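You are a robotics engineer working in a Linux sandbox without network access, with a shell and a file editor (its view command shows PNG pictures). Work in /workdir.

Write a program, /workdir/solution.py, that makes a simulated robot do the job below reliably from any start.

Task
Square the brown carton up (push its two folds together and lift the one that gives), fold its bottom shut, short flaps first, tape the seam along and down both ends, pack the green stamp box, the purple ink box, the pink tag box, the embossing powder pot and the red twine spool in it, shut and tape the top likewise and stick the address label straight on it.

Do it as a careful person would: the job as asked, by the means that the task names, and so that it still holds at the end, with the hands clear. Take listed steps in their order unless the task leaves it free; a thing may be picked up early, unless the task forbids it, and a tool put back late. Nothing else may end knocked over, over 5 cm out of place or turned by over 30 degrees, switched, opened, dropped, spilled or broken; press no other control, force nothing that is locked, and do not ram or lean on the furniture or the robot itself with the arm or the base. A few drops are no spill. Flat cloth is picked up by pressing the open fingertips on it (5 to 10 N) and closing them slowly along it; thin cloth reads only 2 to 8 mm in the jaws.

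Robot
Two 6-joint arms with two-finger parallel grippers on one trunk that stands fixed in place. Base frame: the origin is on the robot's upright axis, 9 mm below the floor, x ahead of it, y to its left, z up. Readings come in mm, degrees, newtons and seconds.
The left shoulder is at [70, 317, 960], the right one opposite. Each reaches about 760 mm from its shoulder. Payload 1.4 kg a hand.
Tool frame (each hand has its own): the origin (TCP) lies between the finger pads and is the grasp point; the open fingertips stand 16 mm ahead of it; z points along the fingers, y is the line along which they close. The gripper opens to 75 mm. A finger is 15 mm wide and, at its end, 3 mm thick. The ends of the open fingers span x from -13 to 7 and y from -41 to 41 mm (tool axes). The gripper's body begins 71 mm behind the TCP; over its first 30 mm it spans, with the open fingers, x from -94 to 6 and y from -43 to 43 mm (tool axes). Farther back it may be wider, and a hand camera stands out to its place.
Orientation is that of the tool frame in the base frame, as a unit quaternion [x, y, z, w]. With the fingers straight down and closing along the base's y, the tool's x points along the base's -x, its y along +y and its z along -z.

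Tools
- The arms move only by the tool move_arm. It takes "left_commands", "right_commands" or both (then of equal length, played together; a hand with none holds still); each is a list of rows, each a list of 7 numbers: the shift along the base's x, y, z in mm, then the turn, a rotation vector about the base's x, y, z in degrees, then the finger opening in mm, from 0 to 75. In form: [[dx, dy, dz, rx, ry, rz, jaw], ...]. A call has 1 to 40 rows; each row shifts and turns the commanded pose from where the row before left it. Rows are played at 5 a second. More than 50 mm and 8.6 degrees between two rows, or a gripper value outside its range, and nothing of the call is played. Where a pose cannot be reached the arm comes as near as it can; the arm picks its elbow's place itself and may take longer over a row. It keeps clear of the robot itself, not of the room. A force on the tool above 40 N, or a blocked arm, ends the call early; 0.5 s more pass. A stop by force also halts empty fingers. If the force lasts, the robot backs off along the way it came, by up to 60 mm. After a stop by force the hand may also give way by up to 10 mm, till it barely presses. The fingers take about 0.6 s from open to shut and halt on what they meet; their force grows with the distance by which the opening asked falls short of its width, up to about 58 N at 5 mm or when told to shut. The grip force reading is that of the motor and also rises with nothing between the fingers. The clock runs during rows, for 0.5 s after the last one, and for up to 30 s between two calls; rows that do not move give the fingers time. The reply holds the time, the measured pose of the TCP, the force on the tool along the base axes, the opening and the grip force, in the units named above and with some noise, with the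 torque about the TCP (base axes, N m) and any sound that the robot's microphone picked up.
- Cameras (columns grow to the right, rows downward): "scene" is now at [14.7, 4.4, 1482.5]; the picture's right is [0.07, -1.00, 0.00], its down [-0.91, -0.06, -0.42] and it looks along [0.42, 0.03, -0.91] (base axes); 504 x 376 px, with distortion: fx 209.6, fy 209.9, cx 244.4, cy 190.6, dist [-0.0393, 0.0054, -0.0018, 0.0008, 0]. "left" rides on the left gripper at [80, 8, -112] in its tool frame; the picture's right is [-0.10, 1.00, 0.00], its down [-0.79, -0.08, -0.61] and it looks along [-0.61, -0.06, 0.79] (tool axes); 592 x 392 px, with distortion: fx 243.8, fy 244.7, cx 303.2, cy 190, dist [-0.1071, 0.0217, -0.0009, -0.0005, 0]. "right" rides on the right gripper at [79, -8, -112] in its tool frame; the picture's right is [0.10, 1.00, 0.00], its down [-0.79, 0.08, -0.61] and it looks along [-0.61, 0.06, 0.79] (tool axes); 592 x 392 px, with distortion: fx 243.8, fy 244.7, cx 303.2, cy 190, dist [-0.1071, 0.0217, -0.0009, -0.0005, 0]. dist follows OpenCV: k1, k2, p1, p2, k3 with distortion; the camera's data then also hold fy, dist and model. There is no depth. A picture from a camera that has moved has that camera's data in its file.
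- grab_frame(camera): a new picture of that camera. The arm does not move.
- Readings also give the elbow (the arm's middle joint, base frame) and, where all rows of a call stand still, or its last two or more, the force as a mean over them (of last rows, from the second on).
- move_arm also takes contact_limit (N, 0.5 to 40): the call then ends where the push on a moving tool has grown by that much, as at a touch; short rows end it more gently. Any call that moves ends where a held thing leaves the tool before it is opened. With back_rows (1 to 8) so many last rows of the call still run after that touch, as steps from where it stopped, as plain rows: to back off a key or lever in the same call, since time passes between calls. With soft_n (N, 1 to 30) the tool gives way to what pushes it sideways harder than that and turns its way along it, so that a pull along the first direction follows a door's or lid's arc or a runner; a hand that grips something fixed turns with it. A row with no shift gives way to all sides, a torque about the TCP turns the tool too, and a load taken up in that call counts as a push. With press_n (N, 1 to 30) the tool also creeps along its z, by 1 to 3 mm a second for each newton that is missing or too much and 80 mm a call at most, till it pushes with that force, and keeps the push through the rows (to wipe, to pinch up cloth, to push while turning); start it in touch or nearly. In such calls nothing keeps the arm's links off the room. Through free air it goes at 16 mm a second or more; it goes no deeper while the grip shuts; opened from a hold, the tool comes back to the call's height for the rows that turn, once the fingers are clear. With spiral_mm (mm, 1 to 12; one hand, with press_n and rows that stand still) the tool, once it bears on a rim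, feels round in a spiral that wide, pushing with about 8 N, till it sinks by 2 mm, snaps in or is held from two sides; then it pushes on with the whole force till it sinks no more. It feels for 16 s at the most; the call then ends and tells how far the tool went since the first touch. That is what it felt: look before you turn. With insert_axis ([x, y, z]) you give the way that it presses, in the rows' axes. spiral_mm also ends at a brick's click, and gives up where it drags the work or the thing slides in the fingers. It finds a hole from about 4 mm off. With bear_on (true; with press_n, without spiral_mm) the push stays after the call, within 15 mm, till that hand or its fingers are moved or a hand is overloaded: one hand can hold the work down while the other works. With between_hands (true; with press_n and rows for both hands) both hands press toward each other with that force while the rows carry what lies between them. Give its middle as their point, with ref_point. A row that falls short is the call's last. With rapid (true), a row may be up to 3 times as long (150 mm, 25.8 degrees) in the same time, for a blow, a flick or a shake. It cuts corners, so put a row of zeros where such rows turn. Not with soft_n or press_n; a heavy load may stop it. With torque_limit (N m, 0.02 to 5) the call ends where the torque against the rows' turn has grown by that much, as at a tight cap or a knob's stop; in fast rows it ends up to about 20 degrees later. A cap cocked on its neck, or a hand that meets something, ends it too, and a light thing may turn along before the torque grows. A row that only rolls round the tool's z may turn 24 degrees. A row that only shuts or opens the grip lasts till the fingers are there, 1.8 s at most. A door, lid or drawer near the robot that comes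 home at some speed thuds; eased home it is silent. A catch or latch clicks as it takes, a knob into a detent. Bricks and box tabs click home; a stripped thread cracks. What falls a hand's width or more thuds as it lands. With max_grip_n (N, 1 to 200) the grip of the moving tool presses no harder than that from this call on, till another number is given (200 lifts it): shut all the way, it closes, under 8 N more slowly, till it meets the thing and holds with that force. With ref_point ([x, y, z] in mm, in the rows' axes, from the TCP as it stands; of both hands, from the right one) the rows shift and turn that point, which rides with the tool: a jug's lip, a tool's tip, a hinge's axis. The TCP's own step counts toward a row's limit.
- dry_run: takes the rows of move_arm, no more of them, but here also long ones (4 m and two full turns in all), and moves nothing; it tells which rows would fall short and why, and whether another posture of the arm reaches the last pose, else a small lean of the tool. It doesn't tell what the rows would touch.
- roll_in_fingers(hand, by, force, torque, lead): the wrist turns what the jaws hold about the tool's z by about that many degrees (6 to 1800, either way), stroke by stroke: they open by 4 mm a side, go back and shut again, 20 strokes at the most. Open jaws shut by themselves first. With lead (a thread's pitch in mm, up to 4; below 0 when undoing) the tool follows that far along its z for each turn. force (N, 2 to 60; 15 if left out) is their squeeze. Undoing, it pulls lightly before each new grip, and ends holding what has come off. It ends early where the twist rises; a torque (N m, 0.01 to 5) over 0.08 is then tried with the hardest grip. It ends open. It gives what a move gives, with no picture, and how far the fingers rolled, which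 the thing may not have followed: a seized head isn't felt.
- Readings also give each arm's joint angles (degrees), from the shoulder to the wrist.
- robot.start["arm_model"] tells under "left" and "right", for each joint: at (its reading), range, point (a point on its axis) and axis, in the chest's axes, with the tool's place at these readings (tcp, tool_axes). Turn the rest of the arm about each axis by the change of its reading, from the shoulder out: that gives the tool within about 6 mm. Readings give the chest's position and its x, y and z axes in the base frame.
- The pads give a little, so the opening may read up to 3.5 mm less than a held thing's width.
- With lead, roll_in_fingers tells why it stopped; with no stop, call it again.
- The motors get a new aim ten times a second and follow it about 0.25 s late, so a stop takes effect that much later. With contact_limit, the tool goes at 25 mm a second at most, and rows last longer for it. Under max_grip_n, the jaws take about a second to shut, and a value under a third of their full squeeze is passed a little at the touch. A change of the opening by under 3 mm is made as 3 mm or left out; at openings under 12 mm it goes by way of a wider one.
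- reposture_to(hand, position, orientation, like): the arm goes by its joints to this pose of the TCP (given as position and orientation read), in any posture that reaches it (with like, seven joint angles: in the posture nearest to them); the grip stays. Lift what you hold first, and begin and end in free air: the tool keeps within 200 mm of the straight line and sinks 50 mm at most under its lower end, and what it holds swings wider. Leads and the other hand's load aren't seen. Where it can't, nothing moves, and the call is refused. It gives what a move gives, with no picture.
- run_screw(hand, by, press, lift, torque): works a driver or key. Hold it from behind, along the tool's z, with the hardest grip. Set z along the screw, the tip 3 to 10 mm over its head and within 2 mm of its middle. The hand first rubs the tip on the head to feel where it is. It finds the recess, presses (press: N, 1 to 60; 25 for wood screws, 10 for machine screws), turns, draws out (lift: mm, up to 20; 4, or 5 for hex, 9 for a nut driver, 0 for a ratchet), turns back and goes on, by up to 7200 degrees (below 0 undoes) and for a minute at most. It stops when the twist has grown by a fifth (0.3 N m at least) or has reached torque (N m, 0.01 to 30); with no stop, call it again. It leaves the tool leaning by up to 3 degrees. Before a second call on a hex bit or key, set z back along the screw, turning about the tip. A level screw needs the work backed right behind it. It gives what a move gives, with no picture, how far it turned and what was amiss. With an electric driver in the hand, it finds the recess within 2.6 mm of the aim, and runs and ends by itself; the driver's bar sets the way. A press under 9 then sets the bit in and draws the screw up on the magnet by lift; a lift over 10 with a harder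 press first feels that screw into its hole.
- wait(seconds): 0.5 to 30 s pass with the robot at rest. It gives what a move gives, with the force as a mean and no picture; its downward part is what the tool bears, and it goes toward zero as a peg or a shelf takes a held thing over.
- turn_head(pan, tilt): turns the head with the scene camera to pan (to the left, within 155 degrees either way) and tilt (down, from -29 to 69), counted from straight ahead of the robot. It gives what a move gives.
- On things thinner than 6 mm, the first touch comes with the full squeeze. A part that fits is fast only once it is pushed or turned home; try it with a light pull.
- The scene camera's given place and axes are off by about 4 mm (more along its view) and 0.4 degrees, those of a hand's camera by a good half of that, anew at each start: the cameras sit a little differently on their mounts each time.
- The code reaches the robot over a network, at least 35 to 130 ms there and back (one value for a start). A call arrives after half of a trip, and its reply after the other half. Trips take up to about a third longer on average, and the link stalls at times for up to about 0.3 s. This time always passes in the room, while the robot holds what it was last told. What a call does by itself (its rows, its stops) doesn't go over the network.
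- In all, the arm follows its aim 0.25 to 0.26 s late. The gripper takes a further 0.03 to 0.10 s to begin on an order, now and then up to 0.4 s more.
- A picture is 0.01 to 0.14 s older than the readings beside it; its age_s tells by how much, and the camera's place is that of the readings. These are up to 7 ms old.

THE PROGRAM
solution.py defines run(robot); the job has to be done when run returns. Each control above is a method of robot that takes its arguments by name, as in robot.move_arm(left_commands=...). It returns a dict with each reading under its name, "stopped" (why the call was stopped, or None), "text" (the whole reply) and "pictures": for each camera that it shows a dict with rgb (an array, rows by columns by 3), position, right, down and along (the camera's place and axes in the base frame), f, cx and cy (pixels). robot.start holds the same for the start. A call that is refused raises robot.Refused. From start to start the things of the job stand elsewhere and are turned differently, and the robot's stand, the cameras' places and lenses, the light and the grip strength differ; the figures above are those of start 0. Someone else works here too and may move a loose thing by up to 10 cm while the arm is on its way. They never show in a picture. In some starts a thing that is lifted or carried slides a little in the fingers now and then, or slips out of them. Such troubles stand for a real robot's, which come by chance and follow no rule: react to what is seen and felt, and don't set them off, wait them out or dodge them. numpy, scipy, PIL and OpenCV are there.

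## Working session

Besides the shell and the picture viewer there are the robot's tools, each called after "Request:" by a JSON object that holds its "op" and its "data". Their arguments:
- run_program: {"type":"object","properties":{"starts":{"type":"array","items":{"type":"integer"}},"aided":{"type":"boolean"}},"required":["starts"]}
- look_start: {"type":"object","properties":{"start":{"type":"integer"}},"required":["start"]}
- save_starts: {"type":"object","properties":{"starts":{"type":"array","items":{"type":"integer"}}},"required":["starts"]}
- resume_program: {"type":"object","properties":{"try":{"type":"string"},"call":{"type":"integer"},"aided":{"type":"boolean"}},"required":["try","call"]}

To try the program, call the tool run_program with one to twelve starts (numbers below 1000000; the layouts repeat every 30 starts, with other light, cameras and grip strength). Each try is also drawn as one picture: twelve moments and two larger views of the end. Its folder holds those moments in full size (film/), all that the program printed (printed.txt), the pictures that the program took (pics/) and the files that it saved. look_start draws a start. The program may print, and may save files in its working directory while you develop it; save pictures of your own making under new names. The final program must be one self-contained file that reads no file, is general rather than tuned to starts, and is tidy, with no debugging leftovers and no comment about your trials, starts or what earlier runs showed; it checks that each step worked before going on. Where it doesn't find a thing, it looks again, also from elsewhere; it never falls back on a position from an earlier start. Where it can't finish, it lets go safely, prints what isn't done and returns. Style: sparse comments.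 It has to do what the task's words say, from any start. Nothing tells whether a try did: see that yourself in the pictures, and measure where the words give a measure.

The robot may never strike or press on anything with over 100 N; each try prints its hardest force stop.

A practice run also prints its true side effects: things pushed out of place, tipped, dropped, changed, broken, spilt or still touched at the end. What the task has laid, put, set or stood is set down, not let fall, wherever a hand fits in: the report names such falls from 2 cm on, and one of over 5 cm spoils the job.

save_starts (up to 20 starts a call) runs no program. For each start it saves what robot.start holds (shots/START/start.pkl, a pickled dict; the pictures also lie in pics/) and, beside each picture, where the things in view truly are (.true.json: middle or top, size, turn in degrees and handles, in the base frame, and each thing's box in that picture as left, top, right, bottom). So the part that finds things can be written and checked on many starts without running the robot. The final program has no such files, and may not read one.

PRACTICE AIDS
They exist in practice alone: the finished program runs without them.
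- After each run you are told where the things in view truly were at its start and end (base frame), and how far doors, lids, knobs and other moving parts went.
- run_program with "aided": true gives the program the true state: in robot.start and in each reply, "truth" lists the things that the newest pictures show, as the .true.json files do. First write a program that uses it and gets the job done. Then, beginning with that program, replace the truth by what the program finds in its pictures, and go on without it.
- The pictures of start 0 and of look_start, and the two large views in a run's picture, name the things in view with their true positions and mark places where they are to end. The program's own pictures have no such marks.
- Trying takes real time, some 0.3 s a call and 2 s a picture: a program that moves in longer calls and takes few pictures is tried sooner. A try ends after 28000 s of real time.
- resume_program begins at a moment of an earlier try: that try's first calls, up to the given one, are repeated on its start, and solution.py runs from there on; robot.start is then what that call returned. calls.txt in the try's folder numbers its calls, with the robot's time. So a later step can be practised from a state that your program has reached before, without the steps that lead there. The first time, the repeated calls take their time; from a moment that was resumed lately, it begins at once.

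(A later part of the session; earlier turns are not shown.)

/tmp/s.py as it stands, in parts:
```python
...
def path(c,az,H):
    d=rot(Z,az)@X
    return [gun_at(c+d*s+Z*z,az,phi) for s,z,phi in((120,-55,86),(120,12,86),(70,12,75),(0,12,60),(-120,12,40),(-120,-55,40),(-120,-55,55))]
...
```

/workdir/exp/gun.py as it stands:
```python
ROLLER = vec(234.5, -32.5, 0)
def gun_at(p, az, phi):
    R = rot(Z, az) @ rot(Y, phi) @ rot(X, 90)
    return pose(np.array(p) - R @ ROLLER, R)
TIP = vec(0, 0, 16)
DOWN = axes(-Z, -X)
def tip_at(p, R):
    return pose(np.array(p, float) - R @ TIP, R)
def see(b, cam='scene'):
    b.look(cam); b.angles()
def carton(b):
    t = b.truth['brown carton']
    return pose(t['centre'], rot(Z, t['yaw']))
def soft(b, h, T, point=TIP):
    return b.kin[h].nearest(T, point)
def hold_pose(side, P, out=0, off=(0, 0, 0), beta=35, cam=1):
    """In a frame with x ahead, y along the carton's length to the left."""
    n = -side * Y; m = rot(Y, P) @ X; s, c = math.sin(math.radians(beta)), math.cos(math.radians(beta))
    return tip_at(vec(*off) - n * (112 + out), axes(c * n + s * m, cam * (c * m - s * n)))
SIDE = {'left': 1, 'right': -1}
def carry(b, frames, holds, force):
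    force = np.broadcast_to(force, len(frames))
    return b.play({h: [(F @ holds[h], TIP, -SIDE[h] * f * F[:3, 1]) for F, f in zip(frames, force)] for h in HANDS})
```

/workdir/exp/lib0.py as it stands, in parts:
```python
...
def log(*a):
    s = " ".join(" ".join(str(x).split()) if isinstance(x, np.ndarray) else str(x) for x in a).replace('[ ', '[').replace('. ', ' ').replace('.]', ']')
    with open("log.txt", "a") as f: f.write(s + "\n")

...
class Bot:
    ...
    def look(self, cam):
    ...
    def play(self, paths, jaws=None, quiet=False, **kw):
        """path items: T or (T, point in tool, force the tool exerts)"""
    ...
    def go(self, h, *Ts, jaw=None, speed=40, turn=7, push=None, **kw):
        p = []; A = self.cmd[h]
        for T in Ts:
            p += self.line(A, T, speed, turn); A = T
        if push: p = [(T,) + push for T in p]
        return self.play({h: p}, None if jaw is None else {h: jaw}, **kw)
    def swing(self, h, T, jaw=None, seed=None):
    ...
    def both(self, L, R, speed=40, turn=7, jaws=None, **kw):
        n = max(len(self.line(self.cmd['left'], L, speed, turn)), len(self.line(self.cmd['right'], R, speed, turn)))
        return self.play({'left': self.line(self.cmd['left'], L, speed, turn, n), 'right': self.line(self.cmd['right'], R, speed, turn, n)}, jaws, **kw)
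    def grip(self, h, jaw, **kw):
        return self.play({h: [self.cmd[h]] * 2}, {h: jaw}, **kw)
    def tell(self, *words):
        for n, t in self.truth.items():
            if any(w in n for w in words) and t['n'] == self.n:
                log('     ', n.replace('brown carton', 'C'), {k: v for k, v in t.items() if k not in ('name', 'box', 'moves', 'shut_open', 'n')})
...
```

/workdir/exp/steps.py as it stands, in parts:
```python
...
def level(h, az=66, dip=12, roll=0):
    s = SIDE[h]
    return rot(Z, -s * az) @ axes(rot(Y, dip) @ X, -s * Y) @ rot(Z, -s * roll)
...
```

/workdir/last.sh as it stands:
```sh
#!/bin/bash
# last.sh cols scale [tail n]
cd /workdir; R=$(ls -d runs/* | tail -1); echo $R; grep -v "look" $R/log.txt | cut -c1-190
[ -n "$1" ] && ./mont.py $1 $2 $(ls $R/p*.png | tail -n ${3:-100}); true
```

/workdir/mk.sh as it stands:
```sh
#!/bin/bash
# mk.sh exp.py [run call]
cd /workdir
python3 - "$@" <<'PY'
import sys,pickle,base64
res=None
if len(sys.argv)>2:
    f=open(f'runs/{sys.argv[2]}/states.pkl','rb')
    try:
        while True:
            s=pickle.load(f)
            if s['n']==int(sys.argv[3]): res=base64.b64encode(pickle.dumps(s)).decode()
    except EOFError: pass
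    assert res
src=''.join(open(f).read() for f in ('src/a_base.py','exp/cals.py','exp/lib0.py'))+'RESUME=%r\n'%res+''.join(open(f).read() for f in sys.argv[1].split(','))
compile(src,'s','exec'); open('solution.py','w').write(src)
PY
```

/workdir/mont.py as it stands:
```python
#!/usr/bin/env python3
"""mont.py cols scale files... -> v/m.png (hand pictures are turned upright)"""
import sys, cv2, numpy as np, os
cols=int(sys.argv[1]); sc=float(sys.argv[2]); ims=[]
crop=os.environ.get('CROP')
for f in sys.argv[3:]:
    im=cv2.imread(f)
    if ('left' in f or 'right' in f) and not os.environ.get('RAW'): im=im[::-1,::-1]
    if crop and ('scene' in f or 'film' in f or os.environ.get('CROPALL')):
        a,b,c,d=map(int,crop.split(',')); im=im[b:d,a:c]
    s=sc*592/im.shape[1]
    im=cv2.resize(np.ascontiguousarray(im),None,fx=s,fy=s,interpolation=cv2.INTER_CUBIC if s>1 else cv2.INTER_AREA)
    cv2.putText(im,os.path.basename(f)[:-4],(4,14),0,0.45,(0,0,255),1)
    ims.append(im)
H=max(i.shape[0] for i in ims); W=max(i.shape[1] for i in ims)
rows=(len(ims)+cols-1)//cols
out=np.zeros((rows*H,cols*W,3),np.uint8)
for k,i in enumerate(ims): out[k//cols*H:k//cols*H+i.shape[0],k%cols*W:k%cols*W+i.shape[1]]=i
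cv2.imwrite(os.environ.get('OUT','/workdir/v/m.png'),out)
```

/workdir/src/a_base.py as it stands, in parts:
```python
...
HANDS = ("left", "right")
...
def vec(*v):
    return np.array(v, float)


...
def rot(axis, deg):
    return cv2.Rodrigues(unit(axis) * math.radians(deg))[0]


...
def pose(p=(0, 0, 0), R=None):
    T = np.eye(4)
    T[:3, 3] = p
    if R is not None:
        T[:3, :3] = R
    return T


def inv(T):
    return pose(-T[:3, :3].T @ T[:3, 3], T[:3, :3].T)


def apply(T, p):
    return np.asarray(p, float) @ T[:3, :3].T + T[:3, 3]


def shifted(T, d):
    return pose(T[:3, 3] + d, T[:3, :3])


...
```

```bash
cd /workdir && cat >> exp/steps.py <<'E'
def box(b, zr, up=False):
    t = b.truth['brown carton']; return t
E
cat > exp/e26.py <<'E'
def run(robot):
    b = Bot(robot, 9)
    log(b.truth['brown carton'], b.cmd['left'][:3, 3], b.cmd['right'][:3, 3])
    def F(yaw): return pose((439, 4, 917), rot(Z, yaw))
    def at(yaw, out, z):
        A = apply(F(yaw), (85, -82 - out, z)); B = apply(F(yaw), (-85, 82 + out, z))
        return [soft(b, 'left', tip_at(B, rot(Z, -65) @ rot(Y, -40) @ DOWN)), soft(b, 'right', tip_at(A, rot(Z, np.interp(yaw, (-49, 30), (40, 75))) @ rot(Y, -50) @ DOWN))]
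    b.both(*at(-49, 40, 110), jaws={'left': 0, 'right': 0}); b.both(*at(-49, 25, -25), speed=25); b.both(*at(-49, 0, -25), speed=8); see(b)
    for y0, y1 in ((-49, -10), (-10, 30)):
        P = [at(y, 0, -25) for y in np.linspace(y0, y1, 10)]
        b.play({h: [p[i] for p in P] for i, h in enumerate(HANDS)}); see(b)
    b.both(*at(30, 25, -25), speed=8); b.both(*at(30, 50, 110), speed=25); see(b)
    g = b.truth['red tape gun']
    G0 = pose(g['handles'][0], rot(Z, g['yaw']))
    H = pose((30, 0, -4), rot(Y, -35) @ DOWN)
    b.go('right', shifted(G0 @ H, 150 * Z), jaw=70)
    b.go('right', G0 @ H, speed=15)
    b.grip('right', 0)
    b.load['right'] = (apply(inv(H), (105, 10, 0)), 3.2)
    b.go('right', shifted(G0 @ H, 200 * Z + 50 * X), speed=20); b.look('right'); b.tell('gun'); see(b); b.tell('carton')
E
./mk.sh exp/gun.py,exp/steps.py,exp/e26.py 031_start9 141 && OMP_NUM_THREADS=1 python3 fake.py 9
```

```text
(no output)
```

Request:
{"op": "resume_program", "data": {"try": "031_start9", "call": 141, "aided": true}}

```text
start 9: the program ran to its end; ended at 215 s after 17 calls; force stops 0; side effects: tape gun is still touched; picture: runs/033_start9/film.png
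truly, at the start (base frame, mm): brown carton middle [471.0, 29.0, 742.0], turned -91.0 degrees; green stamp box middle [448.0, 426.0, 762.0], turned -21.0 degrees; brown carton inside top [426.0, 30.0, 819.0], turned -91.0 degrees; purple ink box middle [417.0, 344.0, 760.0], turned -21.0 degrees; pink tag box middle [385.0, 259.0, 758.0], turned -21.0 degrees; embossing powder pot middle [510.0, 358.0, 766.0], turned -21.0 degrees; red twine spool middle [476.0, 269.0, 767.0], turned -21.0 degrees; address label middle [432.0, -468.0, 816.0], turned -102.0 degrees; red tape gun middle [393.0, -287.0, 770.0], turned -11.0 degrees; label feeder middle [458.0, -474.0, 778.0], turned -102.0 degrees; brown carton right bottom flap middle [382.0, -150.0, 745.0], turned to -0.0 degrees (shut 90.0, open 0.0); brown carton back bottom flap middle [379.0, -119.0, 752.0], turned to 0.0 degrees (shut 90.0, open 0.0); order goods board middle [449.0, 327.0, 746.0], turned -21.0 degrees; brown carton back wall middle [468.0, -121.0, 752.0], turned to 178.0 degrees (shut 90.0, open 0.0); brown carton back top flap middle [556.0, -123.0, 752.0], turned to 0.0 degrees (shut 90.0, open 0.0)
truly, at the end (base frame, mm): brown carton middle [479.0, -60.0, 867.0], turned 30.0 degrees; green stamp box middle [438.0, 445.0, 762.0], turned -17.0 degrees; brown carton inside top [441.0, 7.0, 912.0], turned 30.0 degrees; purple ink box middle [412.0, 361.0, 760.0], turned -17.0 degrees; pink tag box middle [386.0, 275.0, 758.0], turned -17.0 degrees; embossing powder pot middle [504.0, 381.0, 766.0], turned -17.0 degrees; red twine spool middle [476.0, 290.0, 767.0], turned -17.0 degrees; address label middle [432.0, -468.0, 816.0], turned -102.0 degrees; red tape gun middle [435.0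, -276.0, 959.0], turned -9.0 degrees; brown carton back bottom flap middle [417.0, 53.0, 947.0], turned to 39.9 degrees (shut 90.0, open 0.0); brown carton left bottom flap middle [382.0, -27.0, 916.0], turned to 87.0 degrees (shut 90.0, open 0.0); brown carton back wall middle [405.0, 75.0, 867.0], turned to 90.7 degrees (shut 90.0, open 0.0); brown carton left wall middle [349.0, -45.0, 867.0], turned to 89.3 degrees (shut 90.0, open 0.0); brown carton front bottom flap middle [466.0, -37.0, 945.0], turned to 44.2 degrees (shut 90.0, open 0.0); brown carton right bottom flap middle [502.0, 42.0, 916.0], turned to 86.6 degrees (shut 90.0, open 0.0); label feeder middle [458.0, -474.0, 778.0], turned -102.0 degrees
truly, parts that move: brown carton right bottom flap turns from 90 (shut) to 0 (open) degrees: -0 at the start, -0 to 86.7 on the way, 86.6 at the end; brown carton back bottom flap turns from 90 (shut) to 0 (open) degrees: 0 at the start, 0 to 39.9 on the way, 39.9 at the end; brown carton back wall turns from 90 (shut) to 0 (open) degrees: 178 at the start, 90.7 to 178 on the way, 90.7 at the end; brown carton back top flap turns from 90 (shut) to 0 (open) degrees: 0 at the start, 0 to 0.5 on the way, 0.5 at the end; brown carton left bottom flap turns from 90 (shut) to 0 (open) degrees: 87 at the start, 87 to 87 on the way, 87 at the end; brown carton left wall turns from 90 (shut) to 0 (open) degrees: 89.3 at the start, 89.3 to 89.3 on the way, 89.3 at the end; brown carton front bottom flap turns from 90 (shut) to 0 (open) degrees: 44.2 at the start, 44.2 to 44.2 on the way, 44.2 at the end; brown carton left top flap turns from 90 (shut) to 0 (open) degrees: 1.4 at the start, 1.4 to 1.4 on the way, 1.4 at the end
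```

```bash
cd /workdir && ./last.sh 3 0.9
```

```text
runs/033_start9
{'name': 'brown carton', 'centre': [380.0, -39.0, 867.0], 'size': [210.0, 101.0, 4.0], 'yaw': -49.0, 'tilt': 90, 'foot_top_z': [817.0, 918.0], 'n': 141} [317.3 149.2 997.3] [330 -380 1000]
142 t193 l [472 157 1040] err [1.2 -0.7 0.6] [-0.1 -0.1 0.1] F [8 0 4] push [-0.1 0.1 -0.1] w 0.0 
142 t193 r [393 -151 1036] err [-0.5 -2.9 -1.1] [0.1 -0 -0.5] F [3 0 2] push [0.1 0.1 -0.3] w 0.0 
143 t195 l [461 147 907] err [1.1 -0.3 2.5] [0 -0.3 -0.1] F [-2 -0 1] push [0.3 -0.4 -0.6] w 0.0 
143 t195 r [408 -139 906] err [3.7 -0.5 3.5] [0.2 -0.2 0 ] F [-2 -0 3] push [0.8 0.4 -0.8] w 0.0 
144 t196 l [441 131 902] err [0.4 -0.6 -2.1] [0.2 0.4 -0.3] F [5 -0 0] push [-0 0.3 0.8] w 0.0 
144 t196 r [423 -124 901] err [-0.4 -1.7 -1.7] [-0.1 0.1 0.2] F [-6 -4 -0] push [-0.1 -0.2 0.3] w 0.0 
       BB=39 BW=90 FB=44 LB=87 LT=1 LW=89 RB=86 RW=89 ([387.0, -40.0, 867.0], -47.0, 90)
146 t199 l [368 109 903] err [2.7 0.4 -0.9] [0.4 0.1 -0.1] F [5 -0 1] push [-0.1 0 0.9] w 0.0 
146 t199 r [503 -104 901] err [0.8 -2 -1.2] [-0.1 -0.1 -0.5] F [-9 -1 -1] push [-0.6 -0.1 0.2] w 0.0 
       BB=39 BW=90 FB=44 FT=1 LB=87 LW=89 RB=86 RW=89 ([432.0, -65.0, 867.0], -8.0, 90)
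148 t201 l [319 44 903] err [-1.5 2.4 -1.5] [0.4 0.5 -0.4] F [-1 3 -1] push [0.5 -0.5 -0.3] w 0.0 
148 t201 r [553 -39 903] err [2.6 -3 0.2] [0.1 -0.5 -0.7] F [-6 -2 -0] push [-0.6 -0 -0.3] w 0.0 
       BB=39 BT=0 BW=90 FB=44 FT=1 LB=87 LW=89 RB=86 RW=89 ([479.0, -60.0, 867.0], 29.0, 90)
150 t203 l [308 62 903] err [0.6 -1.1 -1.3] [0.4 0.1 -0.2] F [1 -1 -0] push [-0.5 0.6 1.5] w 0.0 
150 t203 r [563 -57 903] err [0.5 0.8 1.2] [-0.1 -0.3 -0.1] F [-4 -1 -0] push [-0.2 0 0.1] w 0.0 
151 t205 l [296 84 1036] err [1.3 -0.8 -2.9] [0.4 0 -0.1] F [0 0 -1] push [-0.7 0.7 1.5] w 0.0 
151 t205 r [577 -79 1036] err [2.6 1.3 -0.7] [0 -0.6 0.2] F [-14 -2 -6] push [-0.4 -0.5 0.4] w 0.0 
       BB=39 BW=90 FB=44 FT=1 LB=87 LW=89 RB=86 RW=89 ([479.0, -60.0, 867.0], 30.0, 90)
153 t208 r [333 -290 915] err [5.6 2.1 -0.7] [0 -0.4 0.7] F [0 -2 -2] push [-2.9 -0 3.5] w 70.1 
154 t211 r [331 -291 767] err [3.6 0.5 0.6] [-0.1 -0.2 0.2] F [-0 0 3] push [-2 0 3.4] w 70.1 
155 t212 r [330 -293 766] err [2.7 -1.6 -0.2] [-0.5 -0.3 -0.2] F [1 1 2] push [-3.2 0.8 4.9] w 21.9 
156 t215 r [376 -293 961] err [-1.5 -1.5 -5.4] [-0.2 0.9 -0 ] F [-3 1 -8] push [-1.5 0.2 2.6] w 21.9 
      red tape gun {'centre': [435.0, -276.0, 959.0], 'size': [307.0, 125.0, 58.0], 'yaw': -9.0, 'tilt': 2, 'foot_top_z': [925.0, 993.0], 'handles': [[340.0, -278.0, 962.0]]}
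       BB=39 BW=90 FB=44 LB=87 LW=89 RB=86 ([479.0, -60.0, 867.0], 30.0, 90)
      C {'centre': [479.0, -60.0, 867.0], 'size': [210.0, 101.0, 4.0], 'yaw': 30.0, 'tilt': 90, 'foot_top_z': [817.0, 918.0]}
      C inside {'top': [441.0, 7.0, 912.0], 'size': [198.0, 138.0], 'yaw': 30.0}
      C right bottom flap {'centre': [502.0, 42.0, 916.0], 'handles': [[487.0, 6.0, 918.0]], 'axis': [0.48, -0.88, 0.0], 'pivot': [535.0, 60.0, 914.0], 'now': 86.6}
      C back bottom flap {'centre': [417.0, 53.0, 947.0], 'handles': [[456.0, 54.0, 970.0]], 'axis': [0.87, 0.49, 0.0], 'pivot': [405.0, 75.0, 918.0], 'now': 39.9}
      C back wall {'centre': [405.0, 75.0, 867.0], 'axis': [0.0, 0.0, 1.0], 'pivot': [497.0, 125.0, 867.0], 'now': 90.7}
      C left wall {'centre': [349.0, -45.0, 867.0], 'axis': [0.0, 0.0, 1.0], 'pivot': [314.0, 21.0, 867.0], 'now': 89.3}
      C front bottom flap {'centre': [466.0, -37.0, 945.0], 'handles': [[426.0, -35.0, 967.0]], 'axis': [-0.87, -0.49, 0.0], 'pivot': [479.0, -60.0, 918.0], 'now': 44.2}
      C left bottom flap {'centre': [382.0, -27.0, 916.0], 'handles': [[397.0, 9.0, 917.0]], 'axis': [-0.48, 0.88, 0.0], 'pivot': [349.0, -45.0, 914.0], 'now': 87.0}
```

View /workdir/v/m.png

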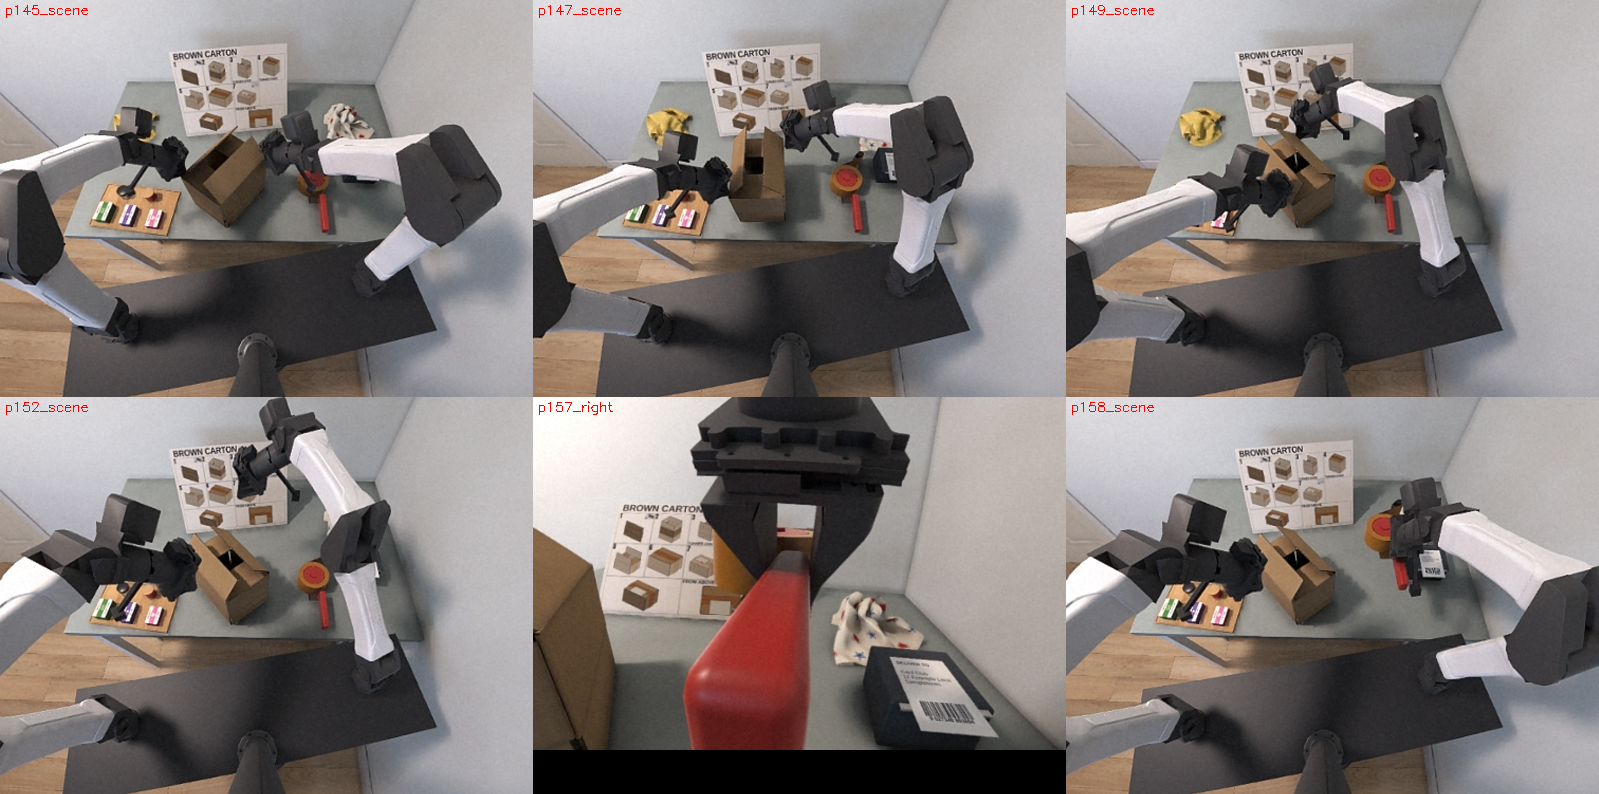

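```bash
cd /workdir
cat > exp/e27.py <<'E'
def run(robot):
    b = Bot(robot, 9)
    F = pose((440, 1, 917), rot(Z, 30)); U = F[:3, 0]
    H = pose((33, 0, -4), rot(Y, -35) @ DOWN); tip = apply(inv(H), ROLLER); b.mem['tip'] = tip
    def hold(u, v, z): return soft(b, 'left', tip_at(apply(F, (u, v, z)), level('left', 60, 28)))
    def G(u, z, phi): return gun_at(apply(F, (u, 0, z)), 30, phi) @ H
    def gun(u, z, phi, f=(0, 0), speed=8):
        b.go('right', G(u, z, phi), speed=speed, turn=3, push=(tip, f[0] * U + f[1] * Z))
        log('      roller', apply(inv(F) @ b.at('right'), tip)); see(b); b.tell('tape')
    b.go('left', hold(-60, 100, 100), hold(-60, -42, 75)); b.go('left', hold(-60, -42, 25), hold(-60, -30, 4), speed=8, push=(TIP, -2 * Z))
    b.go('left', hold(-60, -30, 3), push=(TIP, -7 * Z)); see(b)
    b.go('right', shifted(b.cmd['right'], 100 * Z))
    b.swing('right', G(90, 100, 45))
    gun(95, 30, 50, speed=20)
    gun(95, 12, 50, (0, -6))
    gun(60, 12, 50, (0, -6))
    gun(30, 12, 50, (0, -6))
    gun(60, 12, 50, (0, -6))
    gun(95, 12, 50, (0, -6))
    gun(95, 60, 50)
E
./mk.sh exp/gun.py,exp/steps.py,exp/e27.py 033_start9 158 && OMP_NUM_THREADS=1 python3 fake.py 9
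```

```text
(no output)
```

Request:
{"op": "resume_program", "data": {"try": "033_start9", "call": 158, "aided": true}}

```text
start 9: the program ran to its end; ended at 238 s after 20 calls; force stops 0; side effects: carton front bottom is still touched; tape gun is still touched; carton back bottom is still touched; picture: runs/034_start9/film.png
truly, at the start (base frame, mm): brown carton middle [471.0, 29.0, 742.0], turned -91.0 degrees; green stamp box middle [448.0, 426.0, 762.0], turned -21.0 degrees; brown carton inside top [426.0, 30.0, 819.0], turned -91.0 degrees; purple ink box middle [417.0, 344.0, 760.0], turned -21.0 degrees; pink tag box middle [385.0, 259.0, 758.0], turned -21.0 degrees; embossing powder pot middle [510.0, 358.0, 766.0], turned -21.0 degrees; red twine spool middle [476.0, 269.0, 767.0], turned -21.0 degrees; address label middle [432.0, -468.0, 816.0], turned -102.0 degrees; red tape gun middle [393.0, -287.0, 770.0], turned -11.0 degrees; label feeder middle [458.0, -474.0, 778.0], turned -102.0 degrees; brown carton right bottom flap middle [382.0, -150.0, 745.0], turned to -0.0 degrees (shut 90.0, open 0.0); brown carton back bottom flap middle [379.0, -119.0, 752.0], turned to 0.0 degrees (shut 90.0, open 0.0); order goods board middle [449.0, 327.0, 746.0], turned -21.0 degrees; brown carton back wall middle [468.0, -121.0, 752.0], turned to 178.0 degrees (shut 90.0, open 0.0); brown carton back top flap middle [556.0, -123.0, 752.0], turned to 0.0 degrees (shut 90.0, open 0.0)
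truly, at the end (base frame, mm): brown carton middle [481.0, -60.0, 867.0], turned 30.0 degrees; green stamp box middle [438.0, 445.0, 762.0], turned -17.0 degrees; brown carton inside top [443.0, 6.0, 912.0], turned 30.0 degrees; purple ink box middle [412.0, 361.0, 760.0], turned -17.0 degrees; pink tag box middle [386.0, 275.0, 758.0], turned -17.0 degrees; embossing powder pot middle [504.0, 381.0, 766.0], turned -17.0 degrees; red twine spool middle [476.0, 290.0, 767.0], turned -17.0 degrees; brown carton left bottom flap middle [384.0, -28.0, 914.0], turned to 89.9 degrees (shut 90.0, open 0.0); brown carton left wall middle [350.0, -47.0, 867.0], turned to 89.9 degrees (shut 90.0, open 0.0); red tape gun middle [476.0, 24.0, 1121.0], turned 31.0 degrees; brown carton front bottom flap middle [462.0, -27.0, 918.0], turned to 90.2 degrees (shut 90.0, open 0.0); brown carton back bottom flap middle [424.0, 40.0, 922.0], turned to 83.5 degrees (shut 90.0, open 0.0); brown carton back wall middle [405.0, 73.0, 867.0], turned to 90.1 degrees (shut 90.0, open 0.0); brown carton right bottom flap middle [503.0, 40.0, 914.0], turned to 89.9 degrees (shut 90.0, open 0.0); brown carton left top flap middle [351.0, -47.0, 782.0], turned to 1.4 degrees (shut 90.0, open 0.0); brown carton front top flap middle [481.0, -60.0, 778.0], turned to 0.0 degrees (shut 90.0, open 0.0)
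truly, parts that move: brown carton right bottom flap turns from 90 (shut) to 0 (open) degrees: -0 at the start, -0 to 89.9 on the way, 89.9 at the end; brown carton back bottom flap turns from 90 (shut) to 0 (open) degrees: 0 at the start, 0 to 90.1 on the way, 83.5 at the end; brown carton back wall turns from 90 (shut) to 0 (open) degrees: 178 at the start, 90.1 to 178 on the way, 90.1 at the end; brown carton back top flap turns from 90 (shut) to 0 (open) degrees: 0 at the start, 0 to 0.5 on the way, 0.5 at the end; brown carton left bottom flap turns from 90 (shut) to 0 (open) degrees: 87 at the start, 87 to 89.9 on the way, 89.9 at the end; brown carton left wall turns from 90 (shut) to 0 (open) degrees: 89.3 at the start, 89.3 to 89.9 on the way, 89.9 at the end; brown carton front bottom flap turns from 90 (shut) to 0 (open) degrees: 44.2 at the start, 44.2 to 90.2 on the way, 90.2 at the end; brown carton left top flap turns from 90 (shut) to 0 (open) degrees: 1.4 at the start, 1.4 to 1.4 on the way, 1.4 at the end
```

```bash
cd /workdir && ./last.sh 3 1.0
```

```text
runs/034_start9
159 t219 l [400 -53 997] err [-2.3 0.5 -2.7] [0.4 -0 -0 ] F [-5 6 -1] push [-0.2 0.2 0.1] w 0.0 
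160 t222 l [402 -52 956] err [6.2 -8.9 27.9] [-3 -3.5 -0.6] F [1 -2 6] push [0.3 -0.3 -4.1] w 0.0 
161 t223 l [397 -46 932] err [1.1 -3.5 4.6] [0 -0.6 0.3] F [-0 -1 8] push [-0.9 1.4 -5.8] w 0.0 
       BB=77 BW=90 FB=79 LB=89 LT=1 LW=89 RB=89 ([481.0, -60.0, 867.0], 30.0, 90)
163 t224 r [377 -293 1062] err [-0.4 -1 -4.5] [-0.3 0.5 -0 ] F [-6 1 -10] push [-1.6 0.4 0.8] w 21.9 
164 t227 r [415 -10 1176] err [2.6 0 -6.6] [-1.3 -0 -0.9] F [7 0 -0] push [-1.1 -0.3 0.9] w 21.9 
165 t229 r [431 -2 1118] err [0.9 -1.9 -4.1] [-0.9 0.6 -0.5] F [-12 -2 -9] push [0 0.4 0.2] w 21.9 
      roller [91.9 -4.4 24.2]
       BB=77 BW=90 FB=79 LB=89 LT=1 LW=89 RB=89 ([481.0, -60.0, 867.0], 30.0, 90)
      red tape gun {'centre': [474.0, 24.0, 1092.0], 'size': [307.0, 125.0, 58.0], 'yaw': 32.0, 'tilt': 91, 'foot_top_z': [934.0, 1251.0], 'handles': [[412.0, -15.0, 1154.0]]}
   EXTRA {'heard': 'rip'}
167 t230 r [431 -3 1099] err [1.5 -2.3 -5 ] [-2.1 2.3 -1.2] F [8 0 6] push [0.7 1.7 -5.9] w 21.9 
      roller [85.5 -6.9 1.7]
       BB=89 BW=90 FB=90 LB=89 LT=1 LW=89 RB=89 ([481.0, -59.0, 867.0], 30.0, 90)
      red tape gun {'centre': [474.0, 22.0, 1074.0], 'size': [307.0, 125.0, 58.0], 'yaw': 31.0, 'tilt': 90, 'foot_top_z': [914.0, 1234.0], 'handles': [[414.0, -14.0, 1138.0]]}
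169 t232 r [413 -14 1095] err [13.7 3.6 -8.9] [-0.8 -2.1 -1.2] F [14 6 3] push [-2.6 -2.8 -3.2] w 21.9 
      roller [77.8 -11.1 5.9]
       BB=87 BW=90 FB=90 LB=89 LT=1 LW=89 RB=89 ([482.0, -60.0, 867.0], 30.0, 90)
      red tape gun {'centre': [458.0, 13.0, 1073.0], 'size': [307.0, 125.0, 58.0], 'yaw': 30.0, 'tilt': 89, 'foot_top_z': [917.0, 1228.0], 'handles': [[393.0, -25.0, 1130.0]]}
171 t233 r [396 -29 1095] err [23 3.8 -9.6] [-0.4 -5.6 -1.3] F [10 6 1] push [-4.6 -4.4 -2.5] w 21.9 
      roller [65.4 -20.3 12 ]
       BB=84 BW=90 FB=90 LB=89 LT=1 LW=89 RB=89 ([481.0, -61.0, 868.0], 30.0, 90)
      red tape gun {'centre': [444.0, -2.0, 1075.0], 'size': [307.0, 125.0, 58.0], 'yaw': 28.0, 'tilt': 88, 'foot_top_z': [923.0, 1227.0], 'handles': [[374.0, -41.0, 1127.0]]}
   EXTRA {'heard': 'rip'}
173 t234 r [408 -22 1095] err [8.3 -4.6 -9.5] [-2.1 -0.1 -2 ] F [-8 -0 -2] push [-0.9 0.7 -5.3] w 21.9 
      roller [61.7 -17.3 1.1]
       BB=90 BW=90 FB=90 LB=89 LT=1 LW=89 RB=89 ([481.0, -60.0, 867.0], 30.0, 90)
      red tape gun {'centre': [453.0, 2.0, 1072.0], 'size': [307.0, 125.0, 58.0], 'yaw': 29.0, 'tilt': 89, 'foot_top_z': [914.0, 1230.0], 'handles': [[388.0, -34.0, 1132.0]]}
   EXTRA {'heard': 'rip'}
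175 t236 r [430 -4 1098] err [0.2 -3.6 -6.7] [-2.1 1.9 -1.3] F [-9 -1 -1] push [0.3 1.3 -5.8] w 21.9 
      roller [84.8 -8.1 0.7]
       BB=90 BW=90 FB=90 LB=89 LT=1 LW=89 RB=89 ([481.0, -60.0, 867.0], 30.0, 90)
      red tape gun {'centre': [472.0, 22.0, 1074.0], 'size': [307.0, 125.0, 58.0], 'yaw': 31.0, 'tilt': 90, 'foot_top_z': [914.0, 1233.0], 'handles': [[411.0, -15.0, 1136.0]]}
177 t238 r [433 -2 1146] err [3.2 -1.5 -5.8] [-1.2 0.2 -0.5] F [-10 -2 -10] push [-0.3 0.3 0.5] w 21.9 
      roller [94.5 -6.7 52.8]
       BB=83 BW=90 FB=90 LB=89 LT=1 LW=89 RB=89 ([481.0, -60.0, 867.0], 30.0, 90)
      red tape gun {'centre': [476.0, 24.0, 1121.0], 'size': [307.0, 125.0, 58.0], 'yaw': 31.0, 'tilt': 90, 'foot_top_z': [963.0, 1279.0], 'handles': [[413.0, -14.0, 1182.0]]}
```

View /workdir/v/m.png

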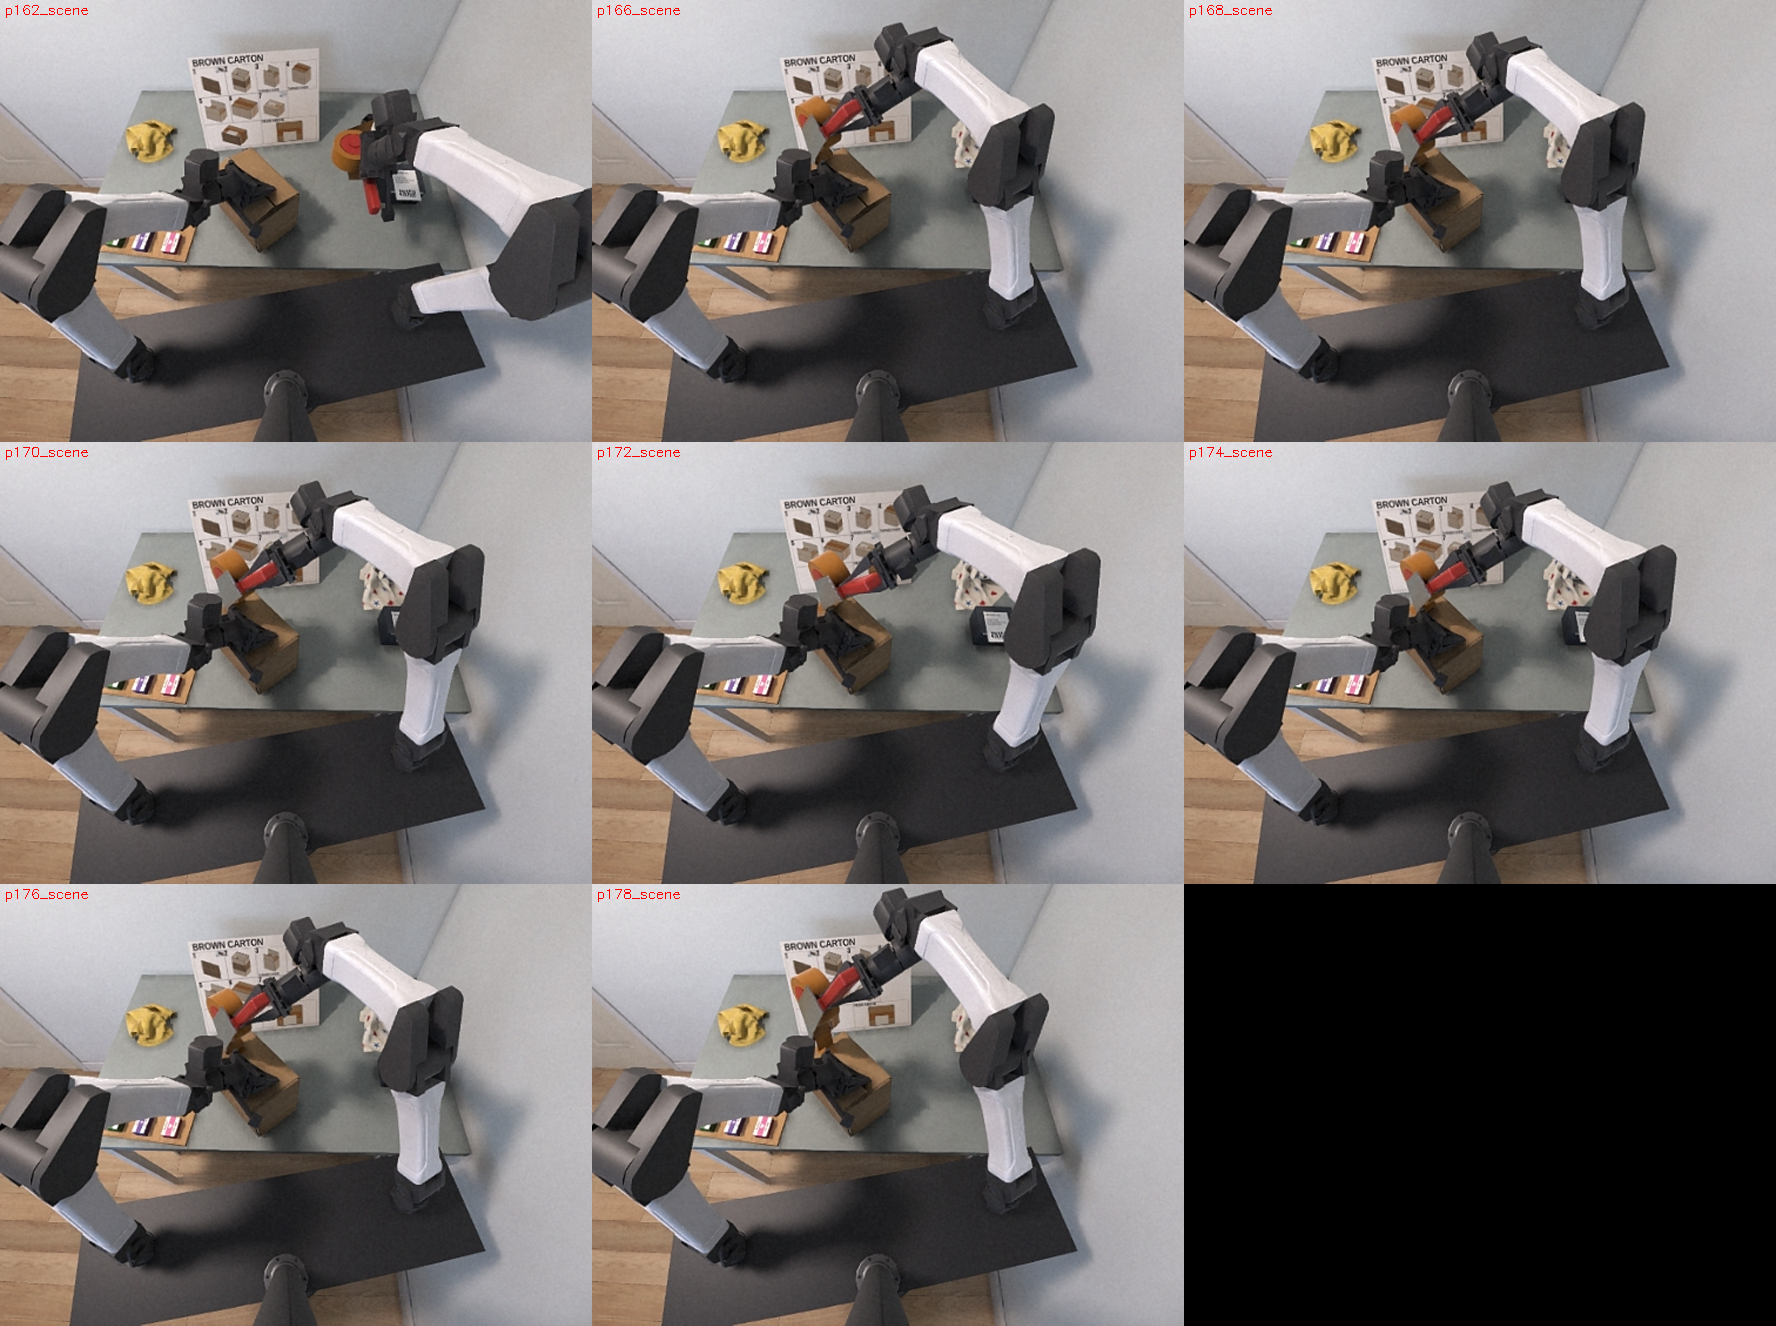

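```bash
cd /workdir && cat > crop.py <<'E'
#!/usr/bin/env python3
# crop.py cols scale x0 y0 x1 y1 files
import sys,cv2,numpy as np,os
c,s=int(sys.argv[1]),float(sys.argv[2]); x0,y0,x1,y1=map(int,sys.argv[3:7]); I=[]
for f in sys.argv[7:]:
    a=cv2.resize(cv2.imread(f)[y0:y1,x0:x1],None,fx=s,fy=s,interpolation=cv2.INTER_CUBIC); a=(255*(a/255.)**.75).astype('uint8')
    cv2.putText(a,os.path.basename(f)[:-4],(2,14),0,.5,(0,0,255)); I.append(a)
while len(I)%c: I.append(0*I[0])
cv2.imwrite('/workdir/v/m.png',np.vstack([np.hstack(I[i:i+c]) for i in range(0,len(I),c)]))
E
chmod +x crop.py; ./crop.py 3 4.5 150 70 260 190 runs/034_start9/p{166,168,172,174,176,178}_scene.png
```

```text
(no output)
```

View /workdir/v/m.png

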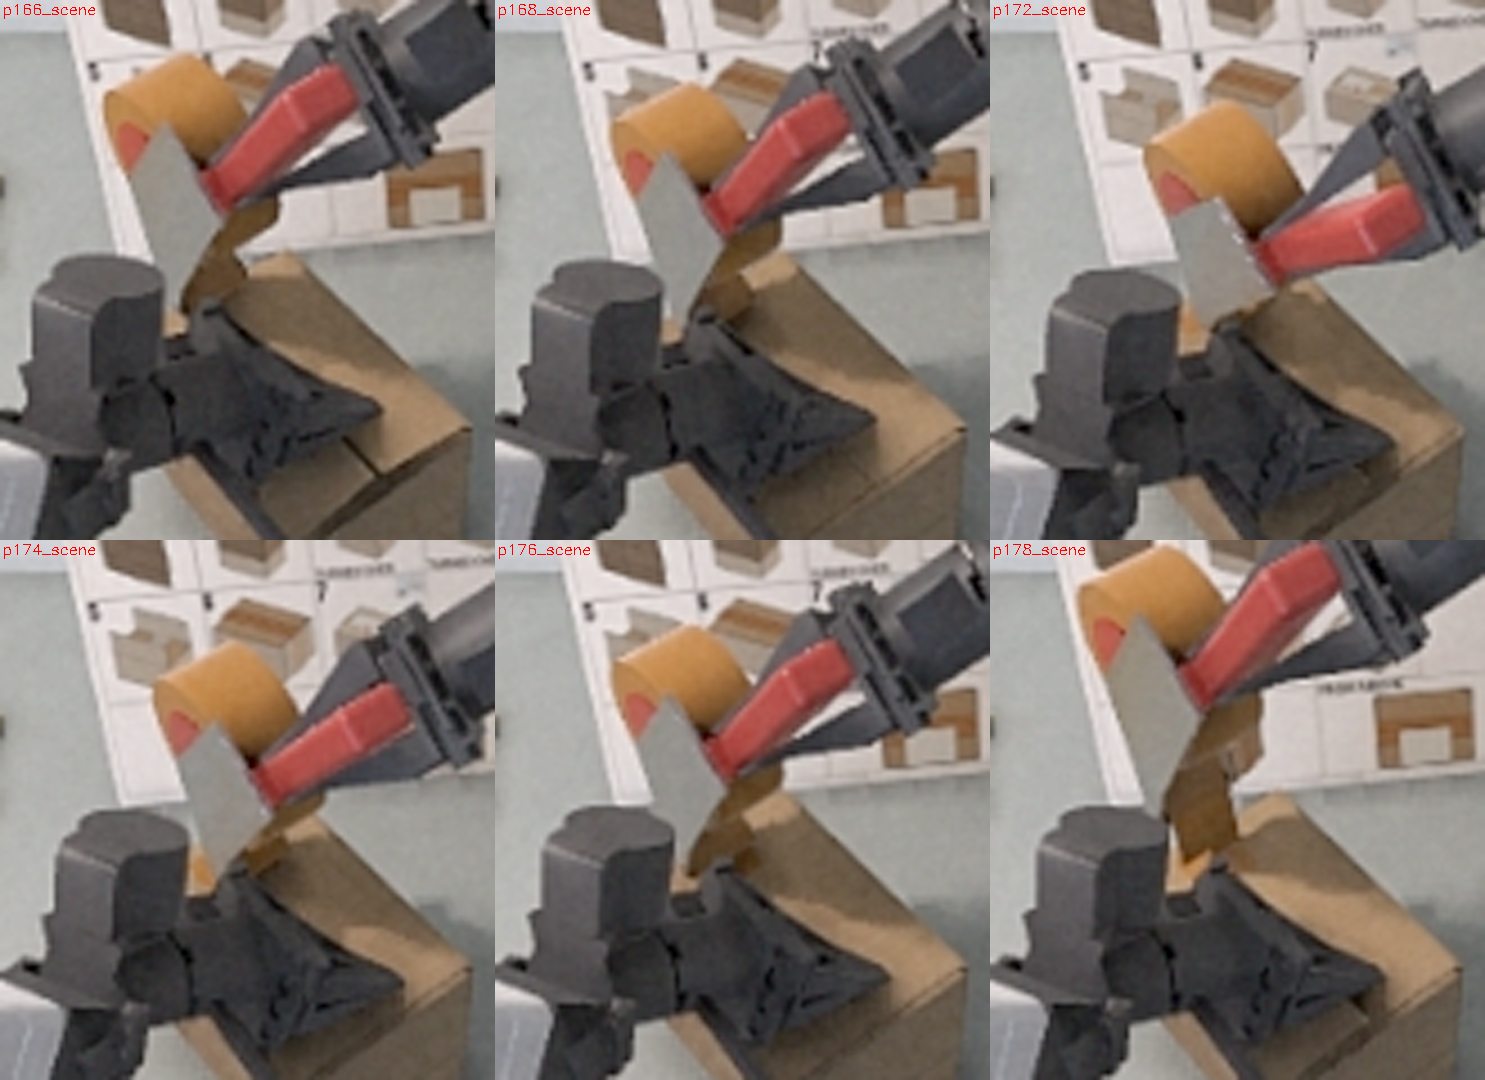

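View /workdir/runs/034_start9/film.png

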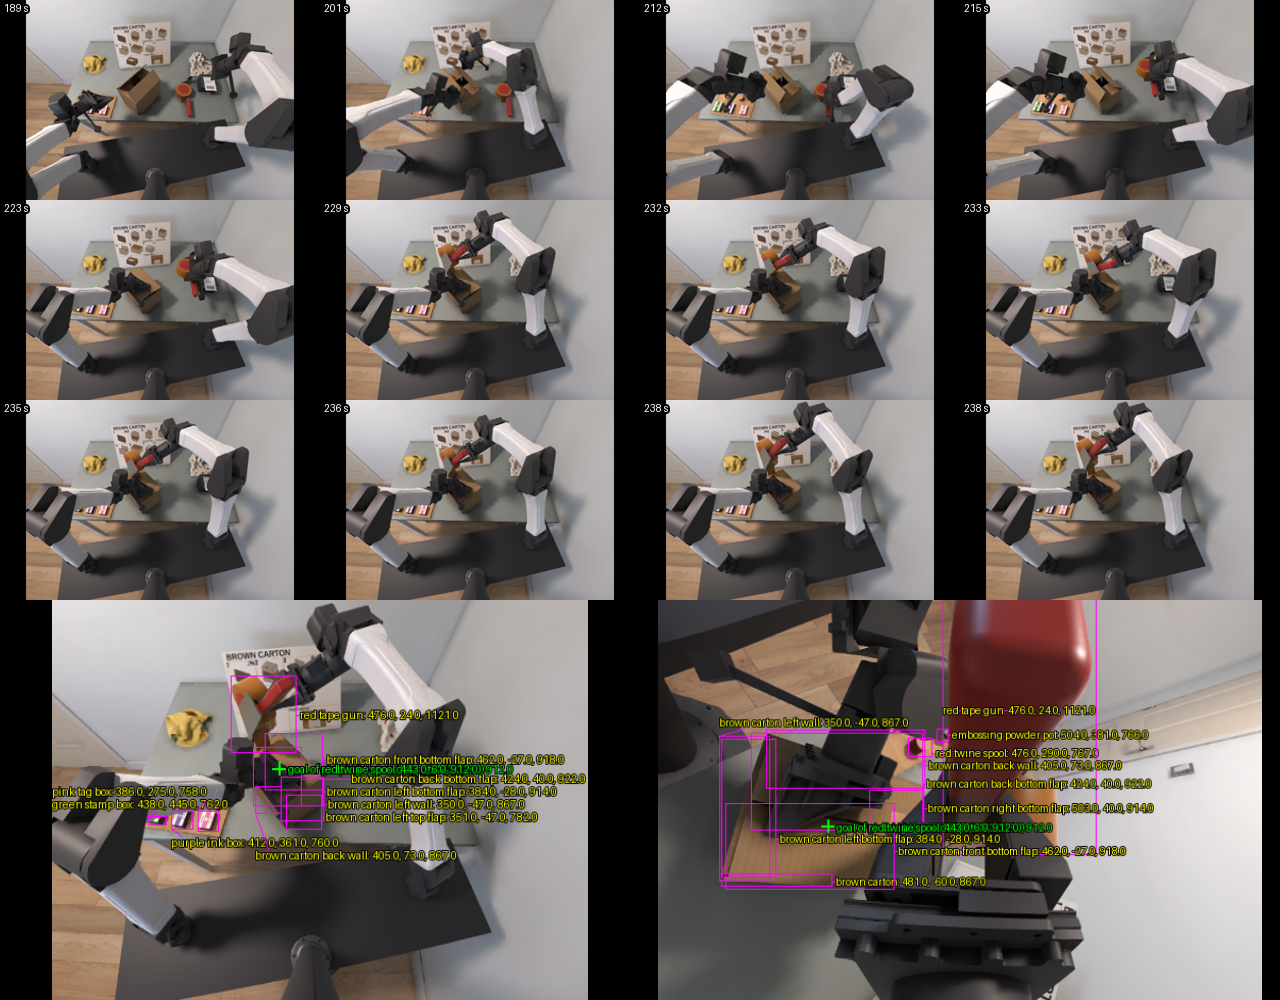

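```bash
cd /workdir
cat > exp/tape.py <<'E'
F = pose((440, 1, 917), rot(Z, 30)); U = F[:3, 0]
H = pose((33, 0, -4), rot(Y, -35) @ DOWN); tip = apply(inv(H), ROLLER)
def hold(b, u, v, z): return soft(b, 'left', tip_at(apply(F, (u, v, z)), level('left', 60, 28)))
def G(u, z, phi): return gun_at(apply(F, (u, 4, z - 6)), 30, phi) @ H
def gun(b, u, z, phi, f=(0, 0), speed=8, cams=('left',)):
    b.go('right', G(u, z, phi), speed=speed, turn=3, push=(tip, f[0] * U + f[1] * Z))
    log('      roller', apply(inv(F) @ b.at('right'), tip) + (0, -4, 6), 'cmd', u, z, phi)
    for c in cams: see(b, c)
def view(b, h, target, az, el, dist):
    d = rot(Z, az) @ rot(Y, el) @ X
    R = rot(Z, az) @ rot(Y, el - 70) @ DOWN
    return soft(b, h, pose(target - dist * d - R @ vec(80, 8, -112), R), vec(80, 8, -112))
E
cat > exp/e28.py <<'E'
def run(robot):
    b = Bot(robot, 9)
    gun(b, 90, 12, 50, (0, -5), cams=())
    b.go('left', hold(b, -60, -30, 30), hold(b, -60, 110, 40))
    b.swing('left', view(b, 'left', apply(F, (-40, 0, 0)), -45, 30, 260), jaw=75); see(b, 'left')
    for u in (30, -30, -95): gun(b, u, 12, 45, (0, -5))
    gun(b, -135, 20, 40)
    gun(b, -140, -45, 35)
    gun(b, -120, -45, 35)
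    gun(b, -124, -45, 55)
    gun(b, -135, -45, 70)
    gun(b, -165, -45, 70)
    gun(b, -165, 60, 50, cams=('left', 'scene'))
E
./mk.sh exp/gun.py,exp/steps.py,exp/tape.py,exp/e28.py 034_start9 178 && OMP_NUM_THREADS=1 python3 fake.py 9
```

```text
UNREACHABLE right [ 206.9 -124.3 1140.1] [  6.3 -16.  109.1  85.6  25.7  42.1] 2.2827732963814356 0
```

```bash
cd /workdir && sed -i 's/gun(b, -165, 60, 50, cams/gun(b, -135, 50, 55, cams/' exp/e28.py && ./mk.sh exp/gun.py,exp/steps.py,exp/tape.py,exp/e28.py 034_start9 178 && OMP_NUM_THREADS=1 python3 fake.py 9
```

```text
(no output)
```

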